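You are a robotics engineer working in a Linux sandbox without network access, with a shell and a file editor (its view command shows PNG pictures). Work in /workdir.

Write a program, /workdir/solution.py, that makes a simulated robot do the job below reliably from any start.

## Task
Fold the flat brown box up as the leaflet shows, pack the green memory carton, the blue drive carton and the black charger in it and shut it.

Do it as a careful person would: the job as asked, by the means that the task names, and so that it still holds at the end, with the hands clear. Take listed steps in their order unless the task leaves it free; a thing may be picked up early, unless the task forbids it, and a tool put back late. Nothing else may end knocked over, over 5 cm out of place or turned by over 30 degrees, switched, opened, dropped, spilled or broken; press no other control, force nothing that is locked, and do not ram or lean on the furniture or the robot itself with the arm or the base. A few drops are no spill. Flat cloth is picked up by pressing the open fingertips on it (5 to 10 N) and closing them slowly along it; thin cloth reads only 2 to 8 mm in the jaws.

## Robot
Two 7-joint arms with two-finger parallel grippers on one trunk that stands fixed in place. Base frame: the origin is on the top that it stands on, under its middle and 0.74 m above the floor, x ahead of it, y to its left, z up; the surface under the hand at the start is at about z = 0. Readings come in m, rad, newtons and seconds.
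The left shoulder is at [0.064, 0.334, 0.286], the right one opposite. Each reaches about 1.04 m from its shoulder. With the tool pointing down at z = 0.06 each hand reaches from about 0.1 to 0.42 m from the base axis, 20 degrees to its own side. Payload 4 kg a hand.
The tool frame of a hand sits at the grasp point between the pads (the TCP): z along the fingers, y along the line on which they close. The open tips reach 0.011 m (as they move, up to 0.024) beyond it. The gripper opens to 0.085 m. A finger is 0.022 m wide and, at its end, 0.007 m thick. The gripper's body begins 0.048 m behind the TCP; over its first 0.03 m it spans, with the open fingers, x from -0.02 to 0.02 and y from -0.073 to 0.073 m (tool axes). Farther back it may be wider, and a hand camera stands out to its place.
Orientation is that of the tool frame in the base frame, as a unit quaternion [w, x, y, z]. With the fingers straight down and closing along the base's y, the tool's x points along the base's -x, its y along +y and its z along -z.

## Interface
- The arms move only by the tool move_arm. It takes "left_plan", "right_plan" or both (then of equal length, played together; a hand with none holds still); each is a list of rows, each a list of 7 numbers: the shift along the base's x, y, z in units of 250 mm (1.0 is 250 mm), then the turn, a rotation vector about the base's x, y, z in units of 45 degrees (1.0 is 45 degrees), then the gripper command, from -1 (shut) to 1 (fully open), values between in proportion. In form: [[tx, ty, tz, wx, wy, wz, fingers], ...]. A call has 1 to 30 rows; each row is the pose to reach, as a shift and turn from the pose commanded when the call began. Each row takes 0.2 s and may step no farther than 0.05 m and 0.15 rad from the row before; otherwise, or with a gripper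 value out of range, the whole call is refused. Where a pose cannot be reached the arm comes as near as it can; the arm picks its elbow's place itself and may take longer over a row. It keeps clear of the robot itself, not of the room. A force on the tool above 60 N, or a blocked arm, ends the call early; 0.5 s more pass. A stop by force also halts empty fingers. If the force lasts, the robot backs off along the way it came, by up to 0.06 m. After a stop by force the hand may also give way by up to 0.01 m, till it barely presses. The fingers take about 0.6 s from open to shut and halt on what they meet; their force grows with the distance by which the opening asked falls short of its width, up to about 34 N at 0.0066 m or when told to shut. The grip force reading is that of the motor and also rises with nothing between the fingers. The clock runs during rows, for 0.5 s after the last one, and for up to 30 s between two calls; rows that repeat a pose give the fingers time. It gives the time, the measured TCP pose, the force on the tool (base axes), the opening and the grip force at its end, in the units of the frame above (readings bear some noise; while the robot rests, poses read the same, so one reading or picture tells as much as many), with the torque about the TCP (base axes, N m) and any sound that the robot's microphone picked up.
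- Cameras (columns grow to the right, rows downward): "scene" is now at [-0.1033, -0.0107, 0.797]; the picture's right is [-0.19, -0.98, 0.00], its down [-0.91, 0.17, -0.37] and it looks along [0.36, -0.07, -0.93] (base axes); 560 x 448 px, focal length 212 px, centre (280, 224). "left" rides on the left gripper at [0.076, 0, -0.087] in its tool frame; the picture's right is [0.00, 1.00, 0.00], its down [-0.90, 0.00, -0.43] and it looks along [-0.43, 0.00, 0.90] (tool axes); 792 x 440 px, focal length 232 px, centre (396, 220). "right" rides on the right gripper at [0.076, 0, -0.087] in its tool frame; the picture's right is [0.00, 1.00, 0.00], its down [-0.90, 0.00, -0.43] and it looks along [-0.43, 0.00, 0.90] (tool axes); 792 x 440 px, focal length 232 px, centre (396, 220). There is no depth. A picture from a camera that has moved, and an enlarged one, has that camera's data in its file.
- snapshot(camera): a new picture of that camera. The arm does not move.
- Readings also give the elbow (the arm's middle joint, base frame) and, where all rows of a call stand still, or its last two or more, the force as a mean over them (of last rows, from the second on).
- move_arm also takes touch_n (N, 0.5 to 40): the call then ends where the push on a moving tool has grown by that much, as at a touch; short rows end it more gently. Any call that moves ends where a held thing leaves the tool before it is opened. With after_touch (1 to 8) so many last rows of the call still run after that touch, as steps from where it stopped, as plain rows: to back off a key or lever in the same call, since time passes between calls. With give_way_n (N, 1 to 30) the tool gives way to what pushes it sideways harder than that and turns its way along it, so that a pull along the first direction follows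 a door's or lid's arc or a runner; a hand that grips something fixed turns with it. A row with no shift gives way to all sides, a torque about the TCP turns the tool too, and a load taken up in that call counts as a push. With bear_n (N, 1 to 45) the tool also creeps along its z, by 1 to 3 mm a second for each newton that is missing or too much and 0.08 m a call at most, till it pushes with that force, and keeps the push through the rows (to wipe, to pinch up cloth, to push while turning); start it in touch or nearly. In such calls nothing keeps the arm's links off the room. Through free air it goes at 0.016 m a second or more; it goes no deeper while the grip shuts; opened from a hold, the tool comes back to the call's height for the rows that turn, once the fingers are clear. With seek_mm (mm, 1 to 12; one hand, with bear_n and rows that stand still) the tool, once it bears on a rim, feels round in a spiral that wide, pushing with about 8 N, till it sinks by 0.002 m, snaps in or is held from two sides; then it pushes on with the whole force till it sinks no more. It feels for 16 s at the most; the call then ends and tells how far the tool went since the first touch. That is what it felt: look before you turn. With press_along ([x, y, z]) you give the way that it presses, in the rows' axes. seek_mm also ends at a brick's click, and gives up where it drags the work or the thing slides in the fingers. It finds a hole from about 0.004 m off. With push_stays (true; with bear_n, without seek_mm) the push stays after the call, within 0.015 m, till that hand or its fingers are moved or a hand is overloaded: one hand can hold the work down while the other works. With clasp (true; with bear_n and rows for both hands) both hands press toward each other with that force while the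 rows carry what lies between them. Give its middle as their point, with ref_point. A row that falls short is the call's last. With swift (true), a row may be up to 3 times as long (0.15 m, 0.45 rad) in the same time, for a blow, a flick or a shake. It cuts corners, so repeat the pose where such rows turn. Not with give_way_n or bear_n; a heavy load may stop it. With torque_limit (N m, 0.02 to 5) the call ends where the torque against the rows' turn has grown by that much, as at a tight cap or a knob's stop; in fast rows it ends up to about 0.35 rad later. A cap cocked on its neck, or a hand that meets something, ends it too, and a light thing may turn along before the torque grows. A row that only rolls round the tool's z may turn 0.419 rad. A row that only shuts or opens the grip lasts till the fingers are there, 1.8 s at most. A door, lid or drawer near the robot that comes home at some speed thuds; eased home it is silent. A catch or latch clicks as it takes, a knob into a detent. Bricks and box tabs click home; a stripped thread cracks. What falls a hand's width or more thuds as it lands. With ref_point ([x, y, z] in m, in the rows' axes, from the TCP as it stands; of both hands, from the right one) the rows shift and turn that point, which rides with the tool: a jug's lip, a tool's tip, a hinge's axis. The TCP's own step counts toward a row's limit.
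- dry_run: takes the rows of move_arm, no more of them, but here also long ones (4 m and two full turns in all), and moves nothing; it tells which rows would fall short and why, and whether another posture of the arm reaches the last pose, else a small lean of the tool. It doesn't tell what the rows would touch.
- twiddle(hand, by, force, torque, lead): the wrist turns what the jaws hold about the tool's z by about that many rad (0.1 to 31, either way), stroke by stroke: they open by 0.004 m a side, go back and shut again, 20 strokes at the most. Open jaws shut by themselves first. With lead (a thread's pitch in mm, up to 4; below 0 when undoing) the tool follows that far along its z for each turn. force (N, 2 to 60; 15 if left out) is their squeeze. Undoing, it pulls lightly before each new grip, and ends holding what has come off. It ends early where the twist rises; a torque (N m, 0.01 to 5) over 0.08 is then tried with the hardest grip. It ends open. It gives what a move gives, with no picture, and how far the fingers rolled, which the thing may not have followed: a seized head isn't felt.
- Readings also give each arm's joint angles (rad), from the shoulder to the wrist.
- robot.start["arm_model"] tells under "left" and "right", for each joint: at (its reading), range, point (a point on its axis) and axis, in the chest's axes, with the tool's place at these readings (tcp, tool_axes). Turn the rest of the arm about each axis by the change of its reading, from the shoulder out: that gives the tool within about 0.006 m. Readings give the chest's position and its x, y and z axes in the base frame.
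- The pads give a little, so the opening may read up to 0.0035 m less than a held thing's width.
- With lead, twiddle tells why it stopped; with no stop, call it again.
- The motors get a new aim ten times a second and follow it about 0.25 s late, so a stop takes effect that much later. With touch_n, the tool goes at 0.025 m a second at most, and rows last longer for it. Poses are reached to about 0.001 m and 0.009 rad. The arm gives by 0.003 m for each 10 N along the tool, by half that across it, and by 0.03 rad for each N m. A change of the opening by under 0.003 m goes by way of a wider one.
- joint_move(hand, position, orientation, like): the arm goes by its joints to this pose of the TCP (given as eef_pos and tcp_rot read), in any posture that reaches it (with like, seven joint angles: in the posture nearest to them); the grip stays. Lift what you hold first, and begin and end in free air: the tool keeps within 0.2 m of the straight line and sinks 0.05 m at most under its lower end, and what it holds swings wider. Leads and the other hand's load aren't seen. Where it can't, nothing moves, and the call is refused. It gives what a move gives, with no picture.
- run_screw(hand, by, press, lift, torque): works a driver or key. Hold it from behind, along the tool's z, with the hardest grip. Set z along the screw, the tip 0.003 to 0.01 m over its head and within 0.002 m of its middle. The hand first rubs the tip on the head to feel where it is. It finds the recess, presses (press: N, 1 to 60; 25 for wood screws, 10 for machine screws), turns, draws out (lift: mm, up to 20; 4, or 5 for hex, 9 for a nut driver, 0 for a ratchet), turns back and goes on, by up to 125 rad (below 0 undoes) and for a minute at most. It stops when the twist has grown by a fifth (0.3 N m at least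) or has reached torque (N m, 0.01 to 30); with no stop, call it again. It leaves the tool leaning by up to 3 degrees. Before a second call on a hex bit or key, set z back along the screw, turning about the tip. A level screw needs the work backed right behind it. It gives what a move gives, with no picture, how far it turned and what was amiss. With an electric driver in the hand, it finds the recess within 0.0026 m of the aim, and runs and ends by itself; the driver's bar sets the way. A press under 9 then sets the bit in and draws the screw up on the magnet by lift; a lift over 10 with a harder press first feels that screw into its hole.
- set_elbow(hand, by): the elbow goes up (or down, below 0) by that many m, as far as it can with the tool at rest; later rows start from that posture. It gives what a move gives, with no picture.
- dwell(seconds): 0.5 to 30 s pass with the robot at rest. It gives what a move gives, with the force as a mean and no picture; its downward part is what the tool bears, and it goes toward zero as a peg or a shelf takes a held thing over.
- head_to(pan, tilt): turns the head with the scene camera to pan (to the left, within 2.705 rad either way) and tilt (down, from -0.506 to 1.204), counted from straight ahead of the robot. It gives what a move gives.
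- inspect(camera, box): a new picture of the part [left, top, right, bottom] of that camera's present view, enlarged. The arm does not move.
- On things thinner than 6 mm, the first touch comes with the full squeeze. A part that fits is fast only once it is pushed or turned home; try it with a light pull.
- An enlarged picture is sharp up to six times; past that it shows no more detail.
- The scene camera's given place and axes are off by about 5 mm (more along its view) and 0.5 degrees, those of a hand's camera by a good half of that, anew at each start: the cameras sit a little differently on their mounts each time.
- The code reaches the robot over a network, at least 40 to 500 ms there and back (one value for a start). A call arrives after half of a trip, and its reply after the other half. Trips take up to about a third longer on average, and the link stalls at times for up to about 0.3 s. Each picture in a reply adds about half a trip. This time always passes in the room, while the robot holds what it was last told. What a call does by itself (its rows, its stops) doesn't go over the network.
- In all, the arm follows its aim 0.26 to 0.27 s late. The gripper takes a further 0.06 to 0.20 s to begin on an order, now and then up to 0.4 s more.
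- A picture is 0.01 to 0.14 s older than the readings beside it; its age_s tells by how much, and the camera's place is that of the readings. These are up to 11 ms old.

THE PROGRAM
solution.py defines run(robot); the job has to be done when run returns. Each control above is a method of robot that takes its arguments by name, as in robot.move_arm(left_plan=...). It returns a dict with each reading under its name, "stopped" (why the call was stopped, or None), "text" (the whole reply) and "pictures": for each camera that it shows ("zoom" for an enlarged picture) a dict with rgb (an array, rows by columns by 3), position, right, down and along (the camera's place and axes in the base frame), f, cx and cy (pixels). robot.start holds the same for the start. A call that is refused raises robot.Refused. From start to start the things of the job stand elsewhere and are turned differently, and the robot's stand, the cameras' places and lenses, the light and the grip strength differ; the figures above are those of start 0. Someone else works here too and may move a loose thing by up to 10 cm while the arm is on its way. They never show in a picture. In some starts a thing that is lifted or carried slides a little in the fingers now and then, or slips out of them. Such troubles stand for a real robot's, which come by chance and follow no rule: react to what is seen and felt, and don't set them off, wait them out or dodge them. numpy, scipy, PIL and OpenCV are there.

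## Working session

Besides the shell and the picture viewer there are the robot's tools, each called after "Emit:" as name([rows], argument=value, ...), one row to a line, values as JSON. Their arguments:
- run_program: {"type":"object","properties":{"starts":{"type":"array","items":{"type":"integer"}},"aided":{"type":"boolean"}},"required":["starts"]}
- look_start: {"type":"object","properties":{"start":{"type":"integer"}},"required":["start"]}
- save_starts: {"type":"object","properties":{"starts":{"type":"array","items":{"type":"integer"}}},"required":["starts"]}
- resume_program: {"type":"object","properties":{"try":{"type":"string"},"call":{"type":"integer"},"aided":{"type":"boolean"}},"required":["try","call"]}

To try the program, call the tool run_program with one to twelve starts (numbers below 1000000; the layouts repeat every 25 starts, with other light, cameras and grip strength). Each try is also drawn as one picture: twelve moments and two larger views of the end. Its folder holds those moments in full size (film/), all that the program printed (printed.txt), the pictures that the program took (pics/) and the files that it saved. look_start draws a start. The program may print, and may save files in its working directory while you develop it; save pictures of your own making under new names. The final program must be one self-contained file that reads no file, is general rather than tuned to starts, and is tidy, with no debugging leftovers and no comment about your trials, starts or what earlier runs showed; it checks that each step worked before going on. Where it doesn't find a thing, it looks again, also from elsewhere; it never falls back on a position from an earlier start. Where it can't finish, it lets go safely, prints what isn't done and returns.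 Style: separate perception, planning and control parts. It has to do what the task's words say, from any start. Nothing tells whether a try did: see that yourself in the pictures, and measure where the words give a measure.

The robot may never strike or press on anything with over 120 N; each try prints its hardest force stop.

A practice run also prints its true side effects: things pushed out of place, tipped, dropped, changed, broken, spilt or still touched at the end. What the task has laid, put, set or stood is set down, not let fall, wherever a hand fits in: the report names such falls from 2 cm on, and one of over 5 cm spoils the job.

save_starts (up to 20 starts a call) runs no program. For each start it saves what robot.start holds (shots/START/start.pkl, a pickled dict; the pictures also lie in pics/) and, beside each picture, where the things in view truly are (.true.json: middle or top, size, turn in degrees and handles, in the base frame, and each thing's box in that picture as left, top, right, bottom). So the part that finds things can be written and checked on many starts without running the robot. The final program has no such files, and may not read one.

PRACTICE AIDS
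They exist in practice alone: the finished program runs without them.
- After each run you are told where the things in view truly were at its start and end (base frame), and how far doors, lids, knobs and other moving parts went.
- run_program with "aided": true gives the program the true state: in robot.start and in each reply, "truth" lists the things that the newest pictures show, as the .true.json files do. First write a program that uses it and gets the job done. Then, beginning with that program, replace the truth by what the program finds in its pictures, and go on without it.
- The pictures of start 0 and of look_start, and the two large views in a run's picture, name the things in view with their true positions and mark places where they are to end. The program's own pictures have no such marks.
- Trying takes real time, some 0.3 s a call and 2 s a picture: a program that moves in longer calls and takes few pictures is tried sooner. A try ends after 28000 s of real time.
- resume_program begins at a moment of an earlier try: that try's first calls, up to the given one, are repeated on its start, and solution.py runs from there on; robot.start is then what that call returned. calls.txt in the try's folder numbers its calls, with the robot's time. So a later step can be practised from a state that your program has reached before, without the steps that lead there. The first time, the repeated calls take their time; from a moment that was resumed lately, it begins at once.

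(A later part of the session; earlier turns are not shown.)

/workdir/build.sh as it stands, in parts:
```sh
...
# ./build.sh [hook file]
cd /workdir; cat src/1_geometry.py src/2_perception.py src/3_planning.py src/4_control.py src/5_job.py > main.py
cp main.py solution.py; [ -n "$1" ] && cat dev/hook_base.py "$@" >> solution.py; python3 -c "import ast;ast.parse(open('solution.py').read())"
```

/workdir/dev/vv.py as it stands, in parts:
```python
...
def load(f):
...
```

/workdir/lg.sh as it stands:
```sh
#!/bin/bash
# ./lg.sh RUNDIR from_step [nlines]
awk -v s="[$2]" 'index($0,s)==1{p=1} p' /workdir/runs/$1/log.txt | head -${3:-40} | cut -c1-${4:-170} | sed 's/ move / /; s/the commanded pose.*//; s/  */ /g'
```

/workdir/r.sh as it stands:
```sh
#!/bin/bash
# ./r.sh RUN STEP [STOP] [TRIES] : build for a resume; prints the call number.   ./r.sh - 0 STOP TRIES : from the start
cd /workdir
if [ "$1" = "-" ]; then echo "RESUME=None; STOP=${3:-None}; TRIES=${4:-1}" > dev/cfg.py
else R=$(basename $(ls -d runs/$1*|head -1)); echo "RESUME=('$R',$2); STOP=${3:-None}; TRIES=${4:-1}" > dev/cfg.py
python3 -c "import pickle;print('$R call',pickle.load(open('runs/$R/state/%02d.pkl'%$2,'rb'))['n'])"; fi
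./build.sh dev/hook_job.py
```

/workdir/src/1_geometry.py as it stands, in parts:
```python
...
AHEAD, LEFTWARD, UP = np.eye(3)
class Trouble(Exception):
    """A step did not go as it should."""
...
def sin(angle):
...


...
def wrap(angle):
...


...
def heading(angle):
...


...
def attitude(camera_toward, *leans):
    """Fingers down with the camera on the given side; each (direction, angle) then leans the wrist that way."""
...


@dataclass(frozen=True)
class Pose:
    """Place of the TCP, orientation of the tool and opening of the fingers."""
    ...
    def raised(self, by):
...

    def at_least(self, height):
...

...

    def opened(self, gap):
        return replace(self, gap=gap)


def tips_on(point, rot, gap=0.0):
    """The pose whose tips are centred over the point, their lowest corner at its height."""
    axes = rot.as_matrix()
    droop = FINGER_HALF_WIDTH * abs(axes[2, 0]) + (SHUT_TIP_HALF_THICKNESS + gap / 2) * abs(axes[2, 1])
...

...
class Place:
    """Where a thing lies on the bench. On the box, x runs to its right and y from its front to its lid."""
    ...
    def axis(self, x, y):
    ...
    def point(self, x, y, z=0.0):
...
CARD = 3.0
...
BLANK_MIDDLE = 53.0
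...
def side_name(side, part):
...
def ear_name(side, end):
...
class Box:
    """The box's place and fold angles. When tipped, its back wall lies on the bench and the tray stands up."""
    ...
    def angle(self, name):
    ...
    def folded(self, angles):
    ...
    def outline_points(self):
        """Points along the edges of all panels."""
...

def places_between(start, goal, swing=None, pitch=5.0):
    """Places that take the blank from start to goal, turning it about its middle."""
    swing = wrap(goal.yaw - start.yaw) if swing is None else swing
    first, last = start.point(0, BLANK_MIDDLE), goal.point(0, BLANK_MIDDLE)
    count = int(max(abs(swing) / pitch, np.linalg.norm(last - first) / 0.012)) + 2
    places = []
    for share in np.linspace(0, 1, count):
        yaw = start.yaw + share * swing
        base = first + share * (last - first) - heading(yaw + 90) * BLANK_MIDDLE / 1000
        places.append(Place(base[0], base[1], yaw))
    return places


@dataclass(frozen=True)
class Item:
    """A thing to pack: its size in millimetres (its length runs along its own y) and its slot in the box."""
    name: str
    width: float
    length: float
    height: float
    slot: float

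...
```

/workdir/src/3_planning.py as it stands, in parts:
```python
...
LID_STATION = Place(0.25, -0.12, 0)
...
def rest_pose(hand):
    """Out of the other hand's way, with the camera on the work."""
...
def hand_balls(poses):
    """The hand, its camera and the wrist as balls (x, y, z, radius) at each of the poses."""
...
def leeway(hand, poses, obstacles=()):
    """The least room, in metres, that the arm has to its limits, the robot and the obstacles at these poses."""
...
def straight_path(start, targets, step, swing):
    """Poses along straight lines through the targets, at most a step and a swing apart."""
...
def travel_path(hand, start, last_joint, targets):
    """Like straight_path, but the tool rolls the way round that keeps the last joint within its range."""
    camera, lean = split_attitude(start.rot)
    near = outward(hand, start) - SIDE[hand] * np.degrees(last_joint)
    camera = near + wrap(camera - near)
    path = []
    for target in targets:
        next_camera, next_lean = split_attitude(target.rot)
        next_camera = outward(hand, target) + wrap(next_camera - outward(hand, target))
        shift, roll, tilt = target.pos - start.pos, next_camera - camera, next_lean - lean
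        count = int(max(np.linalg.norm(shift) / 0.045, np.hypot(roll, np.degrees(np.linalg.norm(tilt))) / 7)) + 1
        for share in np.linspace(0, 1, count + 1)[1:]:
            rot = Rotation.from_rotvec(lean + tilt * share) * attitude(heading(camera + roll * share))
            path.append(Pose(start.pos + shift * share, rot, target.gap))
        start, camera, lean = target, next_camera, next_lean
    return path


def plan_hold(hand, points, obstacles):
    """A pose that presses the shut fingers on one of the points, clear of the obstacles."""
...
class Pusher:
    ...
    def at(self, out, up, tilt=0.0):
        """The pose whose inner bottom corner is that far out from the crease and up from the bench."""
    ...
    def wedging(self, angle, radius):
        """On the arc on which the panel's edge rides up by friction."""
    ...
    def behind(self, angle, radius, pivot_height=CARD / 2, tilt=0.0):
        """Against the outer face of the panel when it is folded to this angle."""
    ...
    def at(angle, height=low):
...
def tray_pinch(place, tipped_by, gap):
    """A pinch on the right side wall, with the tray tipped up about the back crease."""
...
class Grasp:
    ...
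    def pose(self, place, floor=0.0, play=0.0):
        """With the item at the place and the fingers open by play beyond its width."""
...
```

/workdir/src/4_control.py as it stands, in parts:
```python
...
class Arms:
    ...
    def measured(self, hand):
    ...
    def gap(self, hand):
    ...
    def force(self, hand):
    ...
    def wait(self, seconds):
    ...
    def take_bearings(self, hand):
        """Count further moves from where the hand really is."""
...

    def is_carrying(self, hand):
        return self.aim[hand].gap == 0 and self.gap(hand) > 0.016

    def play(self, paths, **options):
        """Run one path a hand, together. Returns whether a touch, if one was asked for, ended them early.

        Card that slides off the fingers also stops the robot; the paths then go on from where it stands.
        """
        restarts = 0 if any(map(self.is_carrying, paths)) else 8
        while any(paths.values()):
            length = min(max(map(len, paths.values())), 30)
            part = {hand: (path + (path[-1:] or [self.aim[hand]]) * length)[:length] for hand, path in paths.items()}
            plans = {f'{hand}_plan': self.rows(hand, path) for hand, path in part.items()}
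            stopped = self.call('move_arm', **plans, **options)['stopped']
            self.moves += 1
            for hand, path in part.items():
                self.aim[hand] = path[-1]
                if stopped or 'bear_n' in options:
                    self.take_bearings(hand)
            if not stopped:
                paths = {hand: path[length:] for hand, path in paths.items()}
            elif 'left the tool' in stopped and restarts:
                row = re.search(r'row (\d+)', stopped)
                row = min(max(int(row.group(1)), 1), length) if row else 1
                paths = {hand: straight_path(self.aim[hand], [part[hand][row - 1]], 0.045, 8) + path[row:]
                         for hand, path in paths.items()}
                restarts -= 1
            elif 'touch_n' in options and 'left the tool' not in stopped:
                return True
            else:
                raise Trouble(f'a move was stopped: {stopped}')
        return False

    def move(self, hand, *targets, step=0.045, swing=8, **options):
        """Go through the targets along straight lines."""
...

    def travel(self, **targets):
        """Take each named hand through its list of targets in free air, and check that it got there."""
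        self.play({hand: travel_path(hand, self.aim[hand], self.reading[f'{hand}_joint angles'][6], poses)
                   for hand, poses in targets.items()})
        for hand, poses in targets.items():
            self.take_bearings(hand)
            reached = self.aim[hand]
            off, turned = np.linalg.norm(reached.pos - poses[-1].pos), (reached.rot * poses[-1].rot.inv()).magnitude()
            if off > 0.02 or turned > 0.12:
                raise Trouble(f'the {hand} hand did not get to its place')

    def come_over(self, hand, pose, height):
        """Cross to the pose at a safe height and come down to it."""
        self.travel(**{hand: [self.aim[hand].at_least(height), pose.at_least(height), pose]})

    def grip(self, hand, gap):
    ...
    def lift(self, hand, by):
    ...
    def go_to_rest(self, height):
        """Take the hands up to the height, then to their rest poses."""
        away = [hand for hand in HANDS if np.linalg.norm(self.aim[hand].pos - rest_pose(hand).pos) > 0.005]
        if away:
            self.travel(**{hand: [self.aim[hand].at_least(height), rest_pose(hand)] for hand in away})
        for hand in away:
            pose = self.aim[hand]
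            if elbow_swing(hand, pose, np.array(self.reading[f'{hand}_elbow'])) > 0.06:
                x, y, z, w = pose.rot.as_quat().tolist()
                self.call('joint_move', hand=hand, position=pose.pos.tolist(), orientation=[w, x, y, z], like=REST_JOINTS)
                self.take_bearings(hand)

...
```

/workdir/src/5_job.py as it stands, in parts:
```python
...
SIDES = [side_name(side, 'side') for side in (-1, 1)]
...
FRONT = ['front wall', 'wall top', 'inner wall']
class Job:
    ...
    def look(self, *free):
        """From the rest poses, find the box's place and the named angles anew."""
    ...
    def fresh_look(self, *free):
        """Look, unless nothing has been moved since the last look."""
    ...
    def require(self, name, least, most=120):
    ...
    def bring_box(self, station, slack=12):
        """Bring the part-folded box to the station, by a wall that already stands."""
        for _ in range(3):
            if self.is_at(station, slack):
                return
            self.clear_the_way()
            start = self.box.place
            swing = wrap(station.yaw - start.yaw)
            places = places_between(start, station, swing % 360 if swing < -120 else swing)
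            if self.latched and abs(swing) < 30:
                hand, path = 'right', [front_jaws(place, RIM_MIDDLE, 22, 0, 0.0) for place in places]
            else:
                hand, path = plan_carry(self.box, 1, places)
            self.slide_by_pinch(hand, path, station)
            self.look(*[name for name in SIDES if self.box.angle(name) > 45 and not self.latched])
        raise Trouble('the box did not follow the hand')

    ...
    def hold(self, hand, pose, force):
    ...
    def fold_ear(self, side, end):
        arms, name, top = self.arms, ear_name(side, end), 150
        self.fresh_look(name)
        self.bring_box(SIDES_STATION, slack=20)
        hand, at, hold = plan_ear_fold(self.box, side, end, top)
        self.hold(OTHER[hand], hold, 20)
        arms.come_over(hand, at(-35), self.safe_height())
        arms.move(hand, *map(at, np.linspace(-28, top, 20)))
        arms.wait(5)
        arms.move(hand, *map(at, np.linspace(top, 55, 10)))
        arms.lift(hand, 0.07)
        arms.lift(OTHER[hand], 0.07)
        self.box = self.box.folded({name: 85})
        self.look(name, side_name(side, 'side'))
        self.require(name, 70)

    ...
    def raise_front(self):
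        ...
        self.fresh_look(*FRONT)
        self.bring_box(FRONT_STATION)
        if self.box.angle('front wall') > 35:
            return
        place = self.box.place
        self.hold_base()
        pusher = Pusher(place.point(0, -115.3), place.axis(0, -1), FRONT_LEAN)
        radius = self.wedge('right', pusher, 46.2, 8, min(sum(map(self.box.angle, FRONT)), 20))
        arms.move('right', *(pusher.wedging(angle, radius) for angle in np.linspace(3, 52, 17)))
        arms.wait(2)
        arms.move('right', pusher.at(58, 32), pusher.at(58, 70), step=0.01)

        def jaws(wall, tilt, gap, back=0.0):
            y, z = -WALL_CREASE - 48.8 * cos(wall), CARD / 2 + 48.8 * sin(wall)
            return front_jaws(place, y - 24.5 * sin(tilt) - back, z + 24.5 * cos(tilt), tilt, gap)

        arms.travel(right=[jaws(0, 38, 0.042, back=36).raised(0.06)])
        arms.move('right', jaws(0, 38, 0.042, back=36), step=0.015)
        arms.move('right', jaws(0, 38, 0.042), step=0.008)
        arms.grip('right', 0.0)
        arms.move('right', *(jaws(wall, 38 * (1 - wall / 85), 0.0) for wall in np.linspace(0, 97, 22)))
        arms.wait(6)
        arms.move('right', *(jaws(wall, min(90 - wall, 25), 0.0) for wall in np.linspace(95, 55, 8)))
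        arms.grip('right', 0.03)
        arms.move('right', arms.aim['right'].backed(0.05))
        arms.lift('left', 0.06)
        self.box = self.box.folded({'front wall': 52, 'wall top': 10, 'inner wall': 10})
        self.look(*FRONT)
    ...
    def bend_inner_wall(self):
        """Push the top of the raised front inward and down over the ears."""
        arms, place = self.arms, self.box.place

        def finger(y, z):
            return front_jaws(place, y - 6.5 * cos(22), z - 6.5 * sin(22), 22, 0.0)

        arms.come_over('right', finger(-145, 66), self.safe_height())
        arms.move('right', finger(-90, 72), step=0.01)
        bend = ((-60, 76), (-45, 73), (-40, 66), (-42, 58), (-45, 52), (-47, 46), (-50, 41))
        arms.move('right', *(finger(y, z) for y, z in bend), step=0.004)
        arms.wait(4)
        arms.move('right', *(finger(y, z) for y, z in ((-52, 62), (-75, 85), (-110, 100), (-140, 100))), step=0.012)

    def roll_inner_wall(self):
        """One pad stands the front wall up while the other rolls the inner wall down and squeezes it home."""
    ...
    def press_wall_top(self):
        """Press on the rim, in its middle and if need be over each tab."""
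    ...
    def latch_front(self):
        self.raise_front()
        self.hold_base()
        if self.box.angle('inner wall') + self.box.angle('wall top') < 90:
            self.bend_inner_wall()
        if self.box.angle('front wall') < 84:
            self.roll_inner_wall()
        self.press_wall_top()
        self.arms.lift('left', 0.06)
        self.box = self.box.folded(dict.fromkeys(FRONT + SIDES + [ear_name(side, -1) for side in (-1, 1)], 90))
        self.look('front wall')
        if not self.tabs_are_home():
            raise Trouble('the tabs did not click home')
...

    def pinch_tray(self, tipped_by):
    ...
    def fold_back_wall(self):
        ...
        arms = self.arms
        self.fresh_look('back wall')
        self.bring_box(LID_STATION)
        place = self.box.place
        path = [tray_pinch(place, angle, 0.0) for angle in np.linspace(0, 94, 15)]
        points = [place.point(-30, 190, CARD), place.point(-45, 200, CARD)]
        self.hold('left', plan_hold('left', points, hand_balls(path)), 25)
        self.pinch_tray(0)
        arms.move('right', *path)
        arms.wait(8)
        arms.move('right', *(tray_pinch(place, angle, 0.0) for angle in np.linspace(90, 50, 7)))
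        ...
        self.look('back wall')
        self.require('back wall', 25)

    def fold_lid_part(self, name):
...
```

View /tmp/v.png

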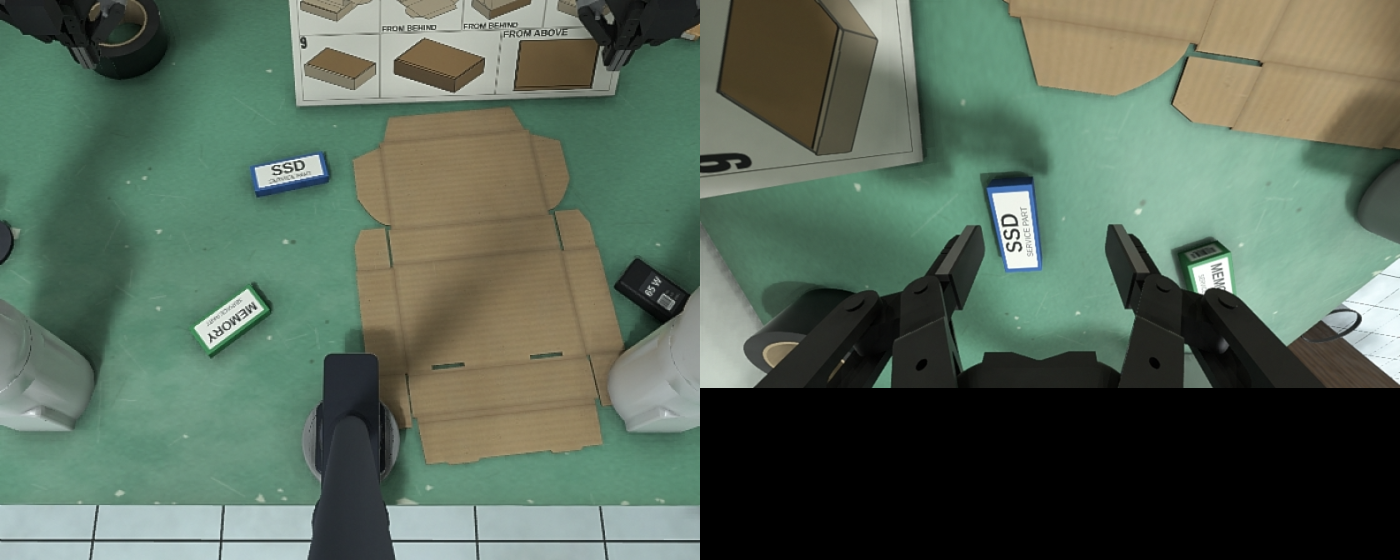

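```bash
cd /workdir && python3 - <<'E'
p='src/3_planning.py'; s=open(p).read()
s=s.replace('''    """Like straight_path, but the tool rolls the way round that keeps the last joint within its range."""
''','''    """Like straight_path, but the tool rolls the way round that keeps the last joint within its range,
    and each leg bows out ahead as far as it must to stay clear of the shoulder and the trunk."""
''')
s=s.replace('''        count = int(max(np.linalg.norm(shift) / 0.045, np.hypot(roll, np.degrees(np.linalg.norm(tilt))) / 7)) + 1
        for share in np.linspace(0, 1, count + 1)[1:]:
            rot = Rotation.from_rotvec(lean + tilt * share) * attitude(heading(camera + roll * share))
            path.append(Pose(start.pos + shift * share, rot, target.gap))
        start,''','''        turning = np.hypot(roll, np.degrees(np.linalg.norm(tilt)))
        needed, legs = min(leeway(hand, [start]), leeway(hand, [target]), 0.012) - 0.003, []
        for bow in (0.0, 0.03, 0.06, 0.09, 0.12, 0.16):
            count = int(max(np.linalg.norm(np.abs(shift) + np.pi * bow * AHEAD) / 0.045, turning / 7)) + 1
            leg = [Pose(start.pos + shift * share + bow * np.sin(np.pi * share) * AHEAD,
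                        Rotation.from_rotvec(lean + tilt * share) * attitude(heading(camera + roll * share)), target.gap)
                   for share in np.linspace(0, 1, count + 1)[1:]]
            legs.append((min(leeway(hand, leg), needed) - 0.02 * bow, leg))
            if legs[-1][0] >= needed - 0.02 * bow:
                break
        path += max(legs, key=lambda leg: leg[0])[1]
        start,''')
open(p,'w').write(s)

p='src/4_control.py'; s=open(p).read()
s=s.replace("""                if stopped or 'bear_n' in options:
                    self.take_bearings(hand)
            if not stopped:
                paths = {hand: path[length:] for hand, path in paths.items()}
""","""                if stopped or 'bear_n' in options or self.fell_short(hand):
                    self.take_bearings(hand)
            if not stopped:
                paths = {hand: path[length:] and straight_path(self.aim[hand], path[length:length + 1], 0.049, 8.5)
                         + path[length + 1:] for hand, path in paths.items()}
""")
s=s.replace("""    def is_carrying(self""","""    def fell_short(self, hand):
        \"\"\"Whether the hand is farther from its aim than the load on it explains.\"\"\"
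        distance, turned = self.measured(hand).apart(self.aim[hand])
        load = np.linalg.norm(self.force(hand))
        return distance > 0.007 + 0.001 * load or turned > 3 + 0.4 * load

    def is_carrying(self""")
a=s.index("    def travel(self"); b=s.index("    def come_over")
s=s[:a]+'''    def travel(self, **targets):
        """Take each named hand through its list of targets in free air, and check that it got there."""
        for _ in range(2):
            self.play({hand: travel_path(hand, self.aim[hand], self.reading[f'{hand}_joint angles'][6], poses)
                       for hand, poses in targets.items()})
            for hand in targets:
                self.take_bearings(hand)
            misses = {hand: self.aim[hand].apart(poses[-1]) for hand, poses in targets.items()}
            targets = {hand: [targets[hand][-1].at_least(self.aim[hand].pos[2]), targets[hand][-1]]
                       for hand, (distance, turned) in misses.items() if distance > 0.012 or turned > 4}
            if not targets:
                return
        raise Trouble('a hand did not get to its place')

'''+s[b:]
s=s.replace("if np.linalg.norm(self.aim[hand].pos - rest_pose(hand).pos) > 0.005]","if self.aim[hand].apart(rest_pose(hand))[0] > 0.012]")
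open(p,'w').write(s)

p='src/1_geometry.py'; s=open(p).read()
s=s.replace('''    def opened(self, gap):
        return replace(self, gap=gap)
''','''    def opened(self, gap):
        return replace(self, gap=gap)

    def apart(self, other):
        """Distance and angle from another pose."""
        return np.linalg.norm(self.pos - other.pos), np.degrees((self.rot * other.rot.inv()).magnitude())
''')
open(p,'w').write(s)

p='src/5_job.py'; s=open(p).read()
s=s.replace("""        path = [tray_pinch(place, angle, 0.0) for angle in np.linspace(0, 94, 15)]
        points = [place.point(-30, 190, CARD), place.point(-45, 200, CARD)]
        self.hold('left', plan_hold('left', points, hand_balls(path)), 25)
        self.pinch_tray(0)
        arms.move('right', *path)
""","""        tipped_by = self.box.angle('back wall') if self.box.tipped else 0
        self.hold('left', tips_on(place.point(-75, 212, CARD), attitude(place.axis(0, 1))), 25)
        self.pinch_tray(tipped_by)
        arms.move('right', *(tray_pinch(place, angle, 0.0) for angle in np.linspace(tipped_by, 96, 15)))
""")
s=s.replace("""        self.fresh_look('back wall')
        self.bring_box(LID_STATION)
        place = self.box.place
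""","""        self.fresh_look('back wall')
        if self.box.tipped and self.box.angle('back wall') > 30:
            return
        if not self.box.tipped:
            self.bring_box(LID_STATION)
        place = self.box.place
""")
s=s.replace("        self.require('back wall', 25)\n","        if not self.box.tipped:\n            raise Trouble('the tray has fallen back')\n        self.require('back wall', 28)\n")
s=s.replace("""        self.look(name, side_name(side, 'side'))
        self.require(name, 70)""","""        self.look(name, side_name(side, 'side'))
        self.require(name, 45)""")
s=s.replace("""        arms.move('right', *(pusher.wedging(angle, radius) for angle in np.linspace(3, 52, 17)))
        arms.wait(2)
        arms.move('right', pusher.at(58, 32), pusher.at(58, 70), step=0.01)
""","""        arms.move('right', *(pusher.wedging(angle, radius) for angle in np.linspace(3, 55, 18)),
                  *(pusher.behind(angle, 39) for angle in (62, 68, 74)))
        arms.wait(2)
        arms.move('right', pusher.at(58, 38), pusher.at(58, 70), step=0.01)
""")
s=s.replace("""        arms.travel(right=[jaws(0, 38, 0.042, back=36).raised(0.06)])
        arms.move('right', jaws(0, 38, 0.042, back=36), step=0.015)
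        arms.move('right', jaws(0, 38, 0.042), step=0.008)
""","""        arms.travel(right=[jaws(0, 38, 0.044, back=42).raised(0.06)])
        arms.move('right', jaws(0, 38, 0.044, back=42), step=0.015)
        if arms.move('right', jaws(0, 38, 0.044), step=0.005, touch_n=8):
            raise Trouble('the edge of the card did not go into the jaws')
""")
s=s.replace("(-42, 58), (-45, 52), (-47, 46), (-50, 41))","(-42, 58), (-44, 52), (-45, 46))")
s=s.replace("""        arms.wait(2)
        if arms.gap('right') > 0.013:
            raise""","""        for _ in range(3):
            if arms.gap('right') > 0.011:
                arms.wait(2)
        self.box = self.box.folded(dict.fromkeys(FRONT + SIDES + [ear_name(side, -1) for side in (-1, 1)], 90))
        if arms.gap('right') > 0.018:
            raise""")
s=s.replace("""        if self.box.angle('inner wall') + self.box.angle('wall top') < 90:
            self.bend_inner_wall()
        if self.box.angle('front wall') < 84:
            self.roll_inner_wall()
        self.press_wall_top()
        self.arms.lift('left', 0.06)
        self.box = self.box.folded(dict.fromkeys(FRONT + SIDES + [ear_name(side, -1) for side in (-1, 1)], 90))
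""","""        if self.box.angle('front wall') < 82:
            self.bend_inner_wall()
            self.roll_inner_wall()
        self.press_wall_top()
        self.arms.lift('left', 0.06)
""")
open(p,'w').write(s)
E
./r.sh - 0 None 3; python3 - <<'E'
import sys; sys.path.insert(0,'/workdir/dev')
import vv,glob
last=None
for f in sorted(glob.glob('runs/058_start0/v/*.pkl')):
    p=vv.load(f); t=p['truth'].get('leaflet'); k=(t['centre'][:2],t['yaw'])
    if k!=last: print(f[-8:-4],p['step'],k)
    last=k
E
./lg.sh 058_start0 4 200 | sed -n '1,18p' | cut -c1-110
```

```text
0004 look round ([0.533, -0.134], -87.0)
0112 fold up the left side ([0.534, -0.134], -88.0)
0210 raise the front wall ([0.537, -0.133], -89.0)
[4] #101 t197 r179 fold up the left side
102 slide_by_pinch:1487 r[151,105,103] F[0,-1,0] g40.0 | [0.149, 0.001] -90.0 
105 slide_by_pinch:1489 r[149,106,47] F[1,0,-1] g40.0 | [0.149, 0.001] -90.0 
106 slide_by_pinch:1491 r[149,106,47] F[0,0,1] g2.9 | [0.149, 0.004] -90.0 ls=90
107 slide_by_pinch:1492 r[291,-57,48] F[0,0,0] g2.9 | [0.234, 0.027] 124.0 
108 slide_by_pinch:1492 r[238,-103,48] F[0,0,0] g2.9 | [0.238, -0.002] 90.0 
109 slide_by_pinch:1493 r[238,-104,48] F[0,0,0] g40.0 | [0.239, -0.003] 90.0 ls=81
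110 slide_by_pinch:1494 r[240,-104,109] F[0,0,0] g40.0 | [0.239, -0.003] 90.0 
111 look:1308 r[358,-271,210] F[0,0,-1] g0.0 | [0.239, -0.003] 90.0 
 #114 look (239,3,89.9) err -0.2,-0.1,-0.1 rs 81/81
115 hold:1530 r[238,-64,40] F[0,-1,0] g0.0 | [0.239, -0.003] 90.0 
116 hold:1530 r[238,-62,27] F[0,-1,2] g0.0 stopped in row 6 (right hand): the force on the tool changed by as 
117 hold:1530 r[238,-62,26] F[-1,-1,14] g0.0 | [0.239, -0.003] 90.0 
120 wedge:1536 l[239,163,29] F[0,0,0] g0.0 | [0.239, -0.003] 90.0 
121 wedge:1537 l[240,163,25] F[0,0,0] g0.0 | [0.239, -0.003] 90.0 
122 dwel wedge:1538 l[240,163,25] F[0,0,0] g0.0 r[239,-62,26] F[-2,-4,35] g0.0 | [0.239, -0.003] 90.0 
123 wedge:1541 l[240,155,26] F[3,8,2] g0.0 | [0.239, -0.003] 90.0 
124 dwel wedge:1542 l[240,155,26] F[2,7,1] g0.0 r[239,-62,26] F[-2,-5,35] g0.0 | [0.239, -0.003] 90.0 
```

```bash
cd /workdir && python3 - <<'E'
p='src/1_geometry.py'; s=open(p).read()
a=s.index("def places_between"); b=s.index("@dataclass(frozen=True)\nclass Item")
s=s[:a]+'''def places_between(start, goal, swing=None, pitch=5.0):
    """Places that take the blank from start to goal, turning it about its middle.

    Its corners swing no farther ahead than they lie at either end, as things may stand there.
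    """
    def front_of(place):
        return Box(place).outline_points()[:, 0].max()

    swing = wrap(goal.yaw - start.yaw) if swing is None else swing
    first, last = start.point(0, BLANK_MIDDLE), goal.point(0, BLANK_MIDDLE)
    count = int(max(abs(swing) / pitch, np.linalg.norm(last - first) / 0.012)) + 2
    limit = max(front_of(start), front_of(goal)) + 0.004
    places = []
    for share in np.linspace(0, 1, count):
        yaw = start.yaw + share * swing
        x, y, _ = first + share * (last - first) - heading(yaw + 90) * BLANK_MIDDLE / 1000
        places.append(Place(x - max(front_of(Place(x, y, yaw)) - limit, 0), y, yaw))
    return places


'''+s[b:]
open(p,'w').write(s)
E
./r.sh - 0 None 3
```

```text
(no output)
```

Emit:
run_program(starts=[7,3,1,20], aided=true)

```text
start 7: the program ran to its end; ended at 841 s after 449 calls; force stops 0; side effects: none; picture: runs/060_start7/film.png
truly, at the start (base frame, m): flat brown box middle [0.209, 0.06, 0.002], turned 96.0 degrees; green memory carton middle [0.183, -0.207, 0.009], turned -156.0 degrees; flat brown box inside top [0.207, 0.06, 0.003], turned 96.0 degrees; blue drive carton middle [0.061, -0.209, 0.009], turned -80.0 degrees; black charger middle [0.19, 0.451, 0.012], turned -146.0 degrees; flat brown box left front ear middle [0.313, -0.053, 0.002], turned to -0.0 degrees (shut 90.0, open 0.0); flat brown box inner wall middle [0.349, 0.075, 0.002], turned to -0.0 degrees (shut 90.0, open 0.0); flat brown box wall top middle [0.324, 0.072, 0.002], turned to -0.0 degrees (shut 90.0, open 0.0); flat brown box left side middle [0.222, -0.063, 0.002], turned to 0.0 degrees (shut 90.0, open 0.0); flat brown box front wall middle [0.298, 0.07, 0.002], turned to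 -0.0 degrees (shut 90.0, open 0.0); flat brown box right front ear middle [0.287, 0.193, 0.002], turned to -0.0 degrees (shut 90.0, open 0.0)
truly, at the end (base frame, m): flat brown box middle [0.251, -0.119, 0.002], turned 0.0 degrees; flat brown box inside top [0.251, -0.118, 0.003], turned 0.0 degrees; flat brown box wall top middle [0.251, -0.183, 0.047], turned to 85.9 degrees (shut 90.0, open 0.0); flat brown box front wall middle [0.251, -0.186, 0.024], turned to 89.4 degrees (shut 90.0, open 0.0); flat brown box inner wall middle [0.251, -0.179, 0.025], turned to 93.1 degrees (shut 90.0, open 0.0); flat brown box lid flap middle [0.251, -0.174, 0.025], turned to 85.4 degrees (shut 90.0, open 0.0); flat brown box right side middle [0.352, -0.119, 0.024], turned to 90.3 degrees (shut 90.0, open 0.0); flat brown box right lid wing middle [0.348, -0.115, 0.028], turned to 90.5 degrees (shut 90.0, open 0.0); flat brown box lid middle [0.251, -0.112, 0.045], turned to 94.2 degrees (shut 90.0, open 0.0); flat brown box back wall middle [0.251, -0.052, 0.024], turned to 87.3 degrees (shut 90.0, open 0.0); flat brown box left lid wing middle [0.154, -0.114, 0.028], turned to 91.1 degrees (shut 90.0, open 0.0); flat brown box left side middle [0.149, -0.119, 0.024], turned to 89.6 degrees (shut 90.0, open 0.0); screw rack middle [0.19, -0.455, 0.007], turned 90.0 degrees; screwdriver stand middle [0.07, -0.44, 0.023], turned 90.0 degrees
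truly, parts that move: flat brown box left front ear turns from 90 (shut) to 0 (open) degrees: -0 at the start, -3 to 148.4 on the way, 89.6 at the end; flat brown box inner wall turns from 90 (shut) to 0 (open) degrees: -0 at the start, -7.3 to 107.4 on the way, 93.1 at the end; flat brown box wall top turns from 90 (shut) to 0 (open) degrees: -0 at the start, -0 to 99 on the way, 85.9 at the end; flat brown box left side turns from 90 (shut) to 0 (open) degrees: 0 at the start, 0 to 135.9 on the way, 89.6 at the end; flat brown box front wall turns from 90 (shut) to 0 (open) degrees: -0 at the start, -0.2 to 92.5 on the way, 89.4 at the end; flat brown box right front ear turns from 90 (shut) to 0 (open) degrees: -0 at the start, -6.8 to 149 on the way, 89.6 at the end; flat brown box right side turns from 90 (shut) to 0 (open) degrees: 0 at the start, 0 to 137.6 on the way, 90.3 at the end; flat brown box right back ear turns from 90 (shut) to 0 (open) degrees: 0 at the start, -6.8 to 148.6 on the way, 89.4 at the end
[0 #1][1 #5][2 #15]clear the bench: the fingers came down on something by the black charger
[3 #65][4 #100][5 #122][6 #138][7 #154][8 #170][9 #186][10 #226][11 #263][12 #294][13 #320][14 #342][15 #364][16 #376][17 #390][18 #404][19 #419]DONE t840 r759 {'iw': 93.1, 'bw': 87.3, 'l': 94.2, 'lf': 85.4}

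start 3: the program ran to its end; ended at 670 s after 362 calls; force stops 0; side effects: none; picture: runs/060_start3/film.png
truly, at the start (base frame, m): flat brown box middle [0.271, -0.031, 0.002], turned 80.0 degrees; green memory carton middle [0.016, -0.199, 0.009], turned -125.0 degrees; flat brown box inside top [0.269, -0.03, 0.003], turned 80.0 degrees; blue drive carton middle [0.168, -0.406, 0.009], turned -4.0 degrees; black charger middle [0.204, 0.31, 0.012], turned 174.0 degrees; flat brown box right front ear middle [0.383, 0.075, 0.002], turned to -0.0 degrees (shut 90.0, open 0.0); flat brown box inner wall middle [0.409, -0.055, 0.002], turned to -0.0 degrees (shut 90.0, open 0.0); flat brown box wall top middle [0.384, -0.051, 0.002], turned to -0.0 degrees (shut 90.0, open 0.0); flat brown box front wall middle [0.359, -0.046, 0.002], turned to -0.0 degrees (shut 90.0, open 0.0); flat brown box right side middle [0.293, 0.091, 0.002], turned to 0.0 degrees (shut 90.0, open 0.0); flat brown box left front ear middle [0.339, -0.169, 0.002], turned to -0.0 degrees (shut 90.0, open 0.0); flat brown box right back ear middle [0.205, 0.107, 0.002], turned to 0.0 degrees (shut 90.0, open 0.0); screw rack middle [0.24, -0.605, 0.007], turned 90.0 degrees
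truly, at the end (base frame, m): flat brown box middle [0.242, -0.037, 0.002], turned -1.0 degrees; green memory carton middle [0.303, 0.389, 0.009], turned 90.0 degrees; flat brown box inside top [0.242, -0.035, 0.003], turned -1.0 degrees; blue drive carton middle [0.301, -0.374, 0.009], turned 90.0 degrees; black charger middle [0.305, 0.308, 0.012], turned -90.0 degrees; flat brown box lid flap middle [0.246, 0.216, 0.002], turned to -0.0 degrees (shut 90.0, open 0.0); flat brown box right lid wing middle [0.359, 0.137, 0.002], turned to 0.0 degrees (shut 90.0, open 0.0); flat brown box wall top middle [0.241, -0.101, 0.048], turned to 70.2 degrees (shut 90.0, open 0.0); flat brown box lid middle [0.245, 0.136, 0.002], turned to -0.0 degrees (shut 90.0, open 0.0); flat brown box front wall middle [0.241, -0.104, 0.024], turned to 89.4 degrees (shut 90.0, open 0.0); flat brown box inner wall middle [0.241, -0.095, 0.027], turned to 104.6 degrees (shut 90.0, open 0.0); flat brown box right side middle [0.344, -0.038, 0.024], turned to 88.2 degrees (shut 90.0, open 0.0); flat brown box right back ear middle [0.32, 0.027, 0.025], turned to 85.4 degrees (shut 90.0, open 0.0); flat brown box back wall middle [0.243, 0.052, 0.002], turned to 0.0 degrees (shut 90.0, open 0.0); flat brown box left lid wing middle [0.131, 0.141, 0.002], turned to 0.1 degrees (shut 90.0, open 0.0); flat brown box left back ear middle [0.166, 0.031, 0.025], turned to 82.4 degrees (shut 90.0, open 0.0)
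truly, parts that move: flat brown box right front ear turns from 90 (shut) to 0 (open) degrees: -0 at the start, -9.8 to 145.7 on the way, 89.6 at the end; flat brown box inner wall turns from 90 (shut) to 0 (open) degrees: -0 at the start, -6.3 to 109.6 on the way, 104.6 at the end; flat brown box wall top turns from 90 (shut) to 0 (open) degrees: -0 at the start, -0 to 97.6 on the way, 70.2 at the end; flat brown box front wall turns from 90 (shut) to 0 (open) degrees: -0 at the start, -0.2 to 91.4 on the way, 89.4 at the end; flat brown box right side turns from 90 (shut) to 0 (open) degrees: 0 at the start, 0 to 139.1 on the way, 88.2 at the end; flat brown box left front ear turns from 90 (shut) to 0 (open) degrees: -0 at the start, -4.2 to 149.2 on the way, 89.6 at the end; flat brown box right back ear turns from 90 (shut) to 0 (open) degrees: 0 at the start, -9.8 to 147.1 on the way, 85.4 at the end; flat brown box left side turns from 90 (shut) to 0 (open) degrees: 0 at the start, 0 to 136.5 on the way, 88.2 at the end
[0 #1][1 #5][2 #15][3 #57][4 #92]fold up the left side: the left side stands at 5 degrees
[5 #140][6 #156][7 #172][8 #188][9 #204][10 #244]roll the inner wall over and latch it: the tabs did not click home
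roll the inner wall over and latch it: the tabs did not click home
roll the inner wall over and latch it: the tabs did not click home
FAILED at 10

start 1: the program ran to its end; ended at 1063 s after 492 calls; force stops 0; side effects: none; picture: runs/060_start1/film.png
truly, at the start (base frame, m): flat brown box middle [0.088, 0.159, 0.002], turned -88.0 degrees; flat brown box inside top [0.089, 0.159, 0.003], turned -88.0 degrees; blue drive carton middle [0.221, 0.392, 0.009], turned -35.0 degrees; black charger middle [0.221, -0.043, 0.012], turned -50.0 degrees; duct tape middle [0.53, 0.61, 0.024], turned -90.0 degrees; leaflet middle [0.527, 0.172, 0.133], turned -89.0 degrees; flat brown box right lid wing middle [0.268, 0.052, 0.002], turned to 0.0 degrees (shut 90.0, open 0.0); flat brown box lid flap middle [0.34, 0.169, 0.002], turned to 0.0 degrees (shut 90.0, open 0.0); flat brown box lid middle [0.261, 0.166, 0.002], turned to -0.0 degrees (shut 90.0, open 0.0); flat brown box right back ear middle [0.181, 0.039, 0.002], turned to 0.0 degrees (shut 90.0, open 0.0); rubber stamp middle [0.56, -0.15, 0.039], turned -110.0 degrees; small screwdriver middle [0.231, 0.739, 0.076], turned -90.0 degrees; flat brown box back wall middle [0.177, 0.163, 0.002], turned to -0.0 degrees (shut 90.0, open 0.0); flat brown box left lid wing middle [0.259, 0.28, 0.002], turned to 0.0 degrees (shut 90.0, open 0.0); flat brown box right side middle [0.092, 0.035, 0.002], turned to 0.0 degrees (shut 90.0, open 0.0); screwdriver stand middle [0.23, 0.74, 0.023], turned -90.0 degrees
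truly, at the end (base frame, m): flat brown box middle [0.255, 0.127, 0.002], turned 178.0 degrees; flat brown box inside top [0.255, 0.125, 0.003], turned 178.0 degrees; flat brown box wall top middle [0.257, 0.19, 0.047], turned to 85.7 degrees (shut 90.0, open 0.0); hole punch lever middle [0.52, -0.292, 0.058], turned to -0.0 degrees (shut 0.0, open 16.0); flat brown box front wall middle [0.257, 0.194, 0.024], turned to 89.4 degrees (shut 90.0, open 0.0); leaflet middle [0.527, 0.172, 0.133], turned -89.0 degrees; flat brown box lid flap middle [0.257, 0.182, 0.027], turned to 86.4 degrees (shut 90.0, open 0.0); flat brown box inner wall middle [0.257, 0.186, 0.025], turned to 93.3 degrees (shut 90.0, open 0.0); flat brown box left lid wing middle [0.351, 0.118, 0.029], turned to 91.2 degrees (shut 90.0, open 0.0); flat brown box left side middle [0.356, 0.122, 0.024], turned to 89.8 degrees (shut 90.0, open 0.0); flat brown box lid middle [0.254, 0.12, 0.046], turned to 93.2 degrees (shut 90.0, open 0.0); hole punch middle [0.53, -0.29, 0.019], turned -82.0 degrees; rubber stamp middle [0.56, -0.15, 0.039], turned -110.0 degrees; flat brown box back wall middle [0.252, 0.059, 0.024], turned to 87.2 degrees (shut 90.0, open 0.0); flat brown box right lid wing middle [0.158, 0.127, 0.029], turned to 91.0 degrees (shut 90.0, open 0.0); flat brown box right side middle [0.153, 0.131, 0.024], turned to 89.5 degrees (shut 90.0, open 0.0)
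truly, parts that move: flat brown box right lid wing turns from 90 (shut) to 0 (open) degrees: 0 at the start, 0 to 154.3 on the way, 91 at the end; flat brown box lid flap turns from 90 (shut) to 0 (open) degrees: 0 at the start, 0 to 121.6 on the way, 86.4 at the end; flat brown box lid turns from 90 (shut) to 0 (open) degrees: -0 at the start, -0.3 to 93.2 on the way, 93.2 at the end; flat brown box right back ear turns from 90 (shut) to 0 (open) degrees: 0 at the start, -2.5 to 154.7 on the way, 89.4 at the end; flat brown box back wall turns from 90 (shut) to 0 (open) degrees: -0 at the start, -0.1 to 90.6 on the way, 87.2 at the end; flat brown box left lid wing turns from 90 (shut) to 0 (open) degrees: 0 at the start, 0 to 155 on the way, 91.2 at the end; flat brown box right side turns from 90 (shut) to 0 (open) degrees: 0 at the start, 0 to 135.6 on the way, 89.5 at the end; hole punch lever turns from 0 (shut) to 16 (open) degrees: -0 at the start, -0 to -0 on the way, -0 at the end
[0 #1][1 #5][2 #15][3 #42]fold up the right side: the right side stands at 0 degrees
[4 #103]fold up the left side: the left side stands at -0 degrees
[5 #164][6 #180][7 #196][8 #212][9 #228][10 #272][11 #310][12 #341][13 #367][14 #387][15 #407][16 #419][17 #434][18 #448][19 #463]DONE t1062 r998 {'lf': 86.4, 'l': 93.2, 'bw': 87.2, 'iw': 93.3}

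start 20: the program ran to its end; ended at 637 s after 334 calls; force stops 0; side effects: none; picture: runs/060_start20/film.png
truly, at the start (base frame, m): flat brown box middle [0.142, 0.035, 0.002], turned -89.0 degrees; green memory carton middle [0.276, 0.434, 0.009], turned 126.0 degrees; flat brown box inside top [0.144, 0.035, 0.003], turned -89.0 degrees; blue drive carton middle [0.285, 0.317, 0.009], turned 18.0 degrees; black charger middle [0.027, -0.154, 0.012], turned -66.0 degrees; leaflet middle [0.533, 0.099, 0.133], turned -92.0 degrees; small screwdriver middle [0.231, 0.639, 0.076], turned -90.0 degrees; duct tape middle [0.53, 0.51, 0.024], turned -90.0 degrees; flat brown box lid flap middle [0.395, 0.039, 0.002], turned to 0.0 degrees (shut 90.0, open 0.0); flat brown box lid middle [0.316, 0.038, 0.002], turned to -0.0 degrees (shut 90.0, open 0.0); flat brown box left lid wing middle [0.317, 0.151, 0.002], turned to 0.0 degrees (shut 90.0, open 0.0); flat brown box back wall middle [0.232, 0.036, 0.002], turned to -0.0 degrees (shut 90.0, open 0.0); flat brown box right lid wing middle [0.32, -0.076, 0.002], turned to 0.0 degrees (shut 90.0, open 0.0); flat brown box left back ear middle [0.229, 0.16, 0.002], turned to 0.0 degrees (shut 90.0, open 0.0); flat brown box right back ear middle [0.233, -0.088, 0.002], turned to 0.0 degrees (shut 90.0, open 0.0); screwdriver stand middle [0.23, 0.64, 0.023], turned -90.0 degrees
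truly, at the end (base frame, m): flat brown box middle [0.245, 0.034, 0.002], turned 179.0 degrees; green memory carton middle [0.276, 0.434, 0.009], turned 126.0 degrees; flat brown box inside top [0.245, 0.032, 0.003], turned 179.0 degrees; blue drive carton middle [0.361, 0.375, 0.009], turned 90.0 degrees; black charger middle [0.301, -0.308, 0.012], turned -91.0 degrees; flat brown box left lid wing middle [0.355, -0.145, 0.002], turned to 0.2 degrees (shut 90.0, open 0.0); flat brown box lid flap middle [0.24, -0.219, 0.002], turned to 0.1 degrees (shut 90.0, open 0.0); hole punch lever middle [0.52, -0.392, 0.058], turned to -0.0 degrees (shut 0.0, open 16.0); flat brown box left front ear middle [0.32, 0.095, 0.025], turned to 89.6 degrees (shut 90.0, open 0.0); flat brown box wall top middle [0.247, 0.097, 0.048], turned to 69.8 degrees (shut 90.0, open 0.0); leaflet middle [0.533, 0.099, 0.133], turned -92.0 degrees; rubber stamp middle [0.56, -0.25, 0.039], turned -110.0 degrees; flat brown box lid middle [0.241, -0.14, 0.002], turned to 0.2 degrees (shut 90.0, open 0.0); flat brown box front wall middle [0.247, 0.1, 0.024], turned to 89.7 degrees (shut 90.0, open 0.0); flat brown box inner wall middle [0.246, 0.093, 0.027], turned to 108.3 degrees (shut 90.0, open 0.0); hole punch middle [0.53, -0.39, 0.019], turned -82.0 degrees
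truly, parts that move: flat brown box lid flap turns from 90 (shut) to 0 (open) degrees: 0 at the start, 0 to 0.1 on the way, 0.1 at the end; flat brown box lid turns from 90 (shut) to 0 (open) degrees: -0 at the start, -0.4 to 0.8 on the way, 0.2 at the end; flat brown box left lid wing turns from 90 (shut) to 0 (open) degrees: 0 at the start, -0.1 to 0.2 on the way, 0.2 at the end; flat brown box back wall turns from 90 (shut) to 0 (open) degrees: -0 at the start, -0.3 to 4.7 on the way, -0.2 at the end; flat brown box right lid wing turns from 90 (shut) to 0 (open) degrees: 0 at the start, 0 to 0.2 on the way, 0.2 at the end; flat brown box left back ear turns from 90 (shut) to 0 (open) degrees: 0 at the start, -5.6 to 152.9 on the way, 71.7 at the end; flat brown box right back ear turns from 90 (shut) to 0 (open) degrees: 0 at the start, -8.6 to 149.5 on the way, 86.7 at the end; hole punch lever turns from 0 (shut) to 16 (open) degrees: -0 at the start, -0 to -0 on the way, -0 at the end
[0 #1][1 #5][2 #15][3 #42][4 #79][5 #114][6 #130][7 #146][8 #162][9 #178][10 #218]roll the inner wall over and latch it: the tabs did not click home
roll the inner wall over and latch it: the inner wall did not come up against the front wall
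roll the inner wall over and latch it: the inner wall did not come up against the front wall
FAILED at 10
```

```bash
cd /workdir; cp main.py dev/main_060.py; ./lg.sh 060_start3 10 75 | cut -c1-125 | grep -v "hold:\|let_go\|bend_in" | head -48
```

```text
[10] #244 t503 r457 roll the inner wall over and latch it
255 roll_inner_wall:1684 r[243,-177,57] F[0,0,0] g40.0 | [0.241, -0.038] -1.0 
256 roll_inner_wall:1689 r[249,-87,56] F[1,-2,5] g41.3 | [0.241, -0.038] -1.0 rfe=93 iw=12 wt=98 fw=91 rs=90 lfe=93 ls=90
257 roll_inner_wall:1689 r[249,-87,54] F[0,-1,3] g40.8 stopped in row 3 (right hand): the held thing left the tool; the comma
258 roll_inner_wall:1689 r[248,-85,30] F[-1,-2,2] g43.6 | [0.241, -0.038] -1.0 rfe=90 iw=31 fw=88 lfe=90
259 roll_inner_wall:1691 r[248,-92,30] F[1,-6,0] g28.4 | [0.241, -0.038] -1.0 iw=78 wt=75 rs=88 ls=88
260 roll_inner_wall:1691 r[248,-92,32] F[1,-5,-7] g28.4 | [0.241, -0.038] -1.0 
261 roll_inner_wall:1691 r[248,-95,32] F[1,-3,-7] g21.1 | [0.241, -0.037] -1.0 iw=82 wt=83
262 roll_inner_wall:1691 r[248,-95,35] F[0,-2,-9] g21.1 | [0.241, -0.037] -1.0 bw=2
263 roll_inner_wall:1691 r[247,-101,35] F[0,-2,-2] g10.8 | [0.241, -0.038] -1.0 iw=108 wt=70 fw=90
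264 roll_inner_wall:1693 r[247,-101,38] F[-1,-6,0] g9.3 | [0.241, -0.038] -1.0 iw=110
265 roll_inner_wall:1693 r[247,-101,39] F[-1,-2,-4] g9.3 | [0.241, -0.038] -1.0 
266 roll_inner_wall:1693 r[247,-101,40] F[-3,-2,-11] g9.3 | [0.241, -0.038] -1.0 
267 roll_inner_wall:1700 r[247,-101,41] F[0,0,-1] g30.0 | [0.241, -0.038] -1.0 
268 roll_inner_wall:1701 r[248,-100,105] F[0,1,1] g30.0 | [0.241, -0.038] -1.0 
269 press_wall_top:1713 r[248,-101,90] F[0,1,0] g0.4 | [0.241, -0.038] -1.0 
270 press_wall_top:1715 r[246,-101,77] F[0,1,-1] g0.4 | [0.241, -0.038] -1.0 
271 press_wall_top:1715 r[246,-100,76] F[0,-2,7] g0.4 | [0.241, -0.038] -1.0 
272 press_wall_top:1715 r[246,-100,75] F[-1,-3,16] g0.4 | [0.241, -0.038] -1.0 
273 press_wall_top:1715 r[246,-100,75] F[-1,-4,25] g0.4 | [0.241, -0.038] -1.0 iw=108
274 press_wall_top:1718 r[246,-101,104] F[-1,0,0] g0.4 | [0.241, -0.038] -1.0 
275 press_wall_top:1713 r[295,-102,87] F[0,0,-1] g0.4 | [0.241, -0.038] -1.0 
276 press_wall_top:1715 r[291,-101,81] F[0,0,0] g0.4 | [0.241, -0.038] -1.0 
277 press_wall_top:1715 r[291,-100,79] F[0,1,0] g0.4 | [0.241, -0.038] -1.0 
278 press_wall_top:1715 r[290,-100,76] F[0,0,0] g0.4 | [0.241, -0.038] -1.0 
279 press_wall_top:1715 r[290,-100,75] F[-2,0,7] g0.4 | [0.241, -0.038] -1.0 
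280 press_wall_top:1715 r[290,-100,75] F[-2,-2,14] g0.4 | [0.241, -0.038] -1.0 
281 press_wall_top:1715 r[291,-100,75] F[-3,-3,22] g0.4 | [0.241, -0.038] -1.0 
282 press_wall_top:1715 r[291,-100,75] F[-3,-4,30] g0.4 | [0.241, -0.038] -1.0 
283 press_wall_top:1718 r[289,-101,103] F[0,0,-1] g0.4 | [0.241, -0.038] -1.0 
284 press_wall_top:1713 r[200,-101,92] F[0,0,0] g0.4 | [0.241, -0.038] -1.0 
285 press_wall_top:1715 r[206,-99,76] F[0,1,0] g0.4 | [0.241, -0.038] -1.0 
286 press_wall_top:1715 r[206,-99,75] F[-2,1,10] g0.4 | [0.241, -0.038] -1.0 
287 press_wall_top:1715 r[206,-98,75] F[-1,0,19] g0.4 | [0.241, -0.038] -1.0 
288 press_wall_top:1715 r[206,-98,75] F[-2,-1,24] g0.4 | [0.241, -0.038] -1.0 
289 press_wall_top:1718 r[206,-100,105] F[0,-1,-1] g0.4 | [0.241, -0.038] -1.0 
290 latch_front:1729 l[282,0,77] F[0,0,0] g0.0 | [0.241, -0.038] -1.0 bw=0
291 look:1337 l[358,269,208] F[1,0,-1] g0.0 r[358,-267,212] F[0,0,0] g0.4 | [0.241, -0.038] -1.0 
 #294 look (242,-38,-1.1) err 0.9,0.1,-0.1 fw 89/90 wt 90/70 iw 90/107
 #297 look (242,-38,-1.1) err 1.0,0.2,-0.1 fw 89/90 wt 128/70 iw 58/107
303 press_wall_top:1713 r[246,-97,91] F[0,1,0] g0.4 | [0.241, -0.038] -1.0 
304 press_wall_top:1715 r[249,-104,76] F[0,0,0] g0.4 | [0.241, -0.038] -1.0 
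305 press_wall_top:1715 r[249,-104,75] F[-1,-1,7] g0.4 | [0.241, -0.038] -1.0 
306 press_wall_top:1715 r[249,-104,75] F[-2,-1,13] g0.4 | [0.241, -0.038] -1.0 
307 press_wall_top:1715 r[249,-104,74] F[-2,-1,21] g0.4 | [0.241, -0.038] -1.0 iw=106
308 press_wall_top:1715 r[250,-104,74] F[-3,-2,30] g0.4 | [0.241, -0.038] -1.0 
309 press_wall_top:1718 r[249,-107,104] F[0,0,1] g0.4 | [0.241, -0.038] -1.0 
310 press_wall_top:1713 r[292,-100,86] F[0,-1,-1] g0.4 | [0.241, -0.038] -1.0 
```

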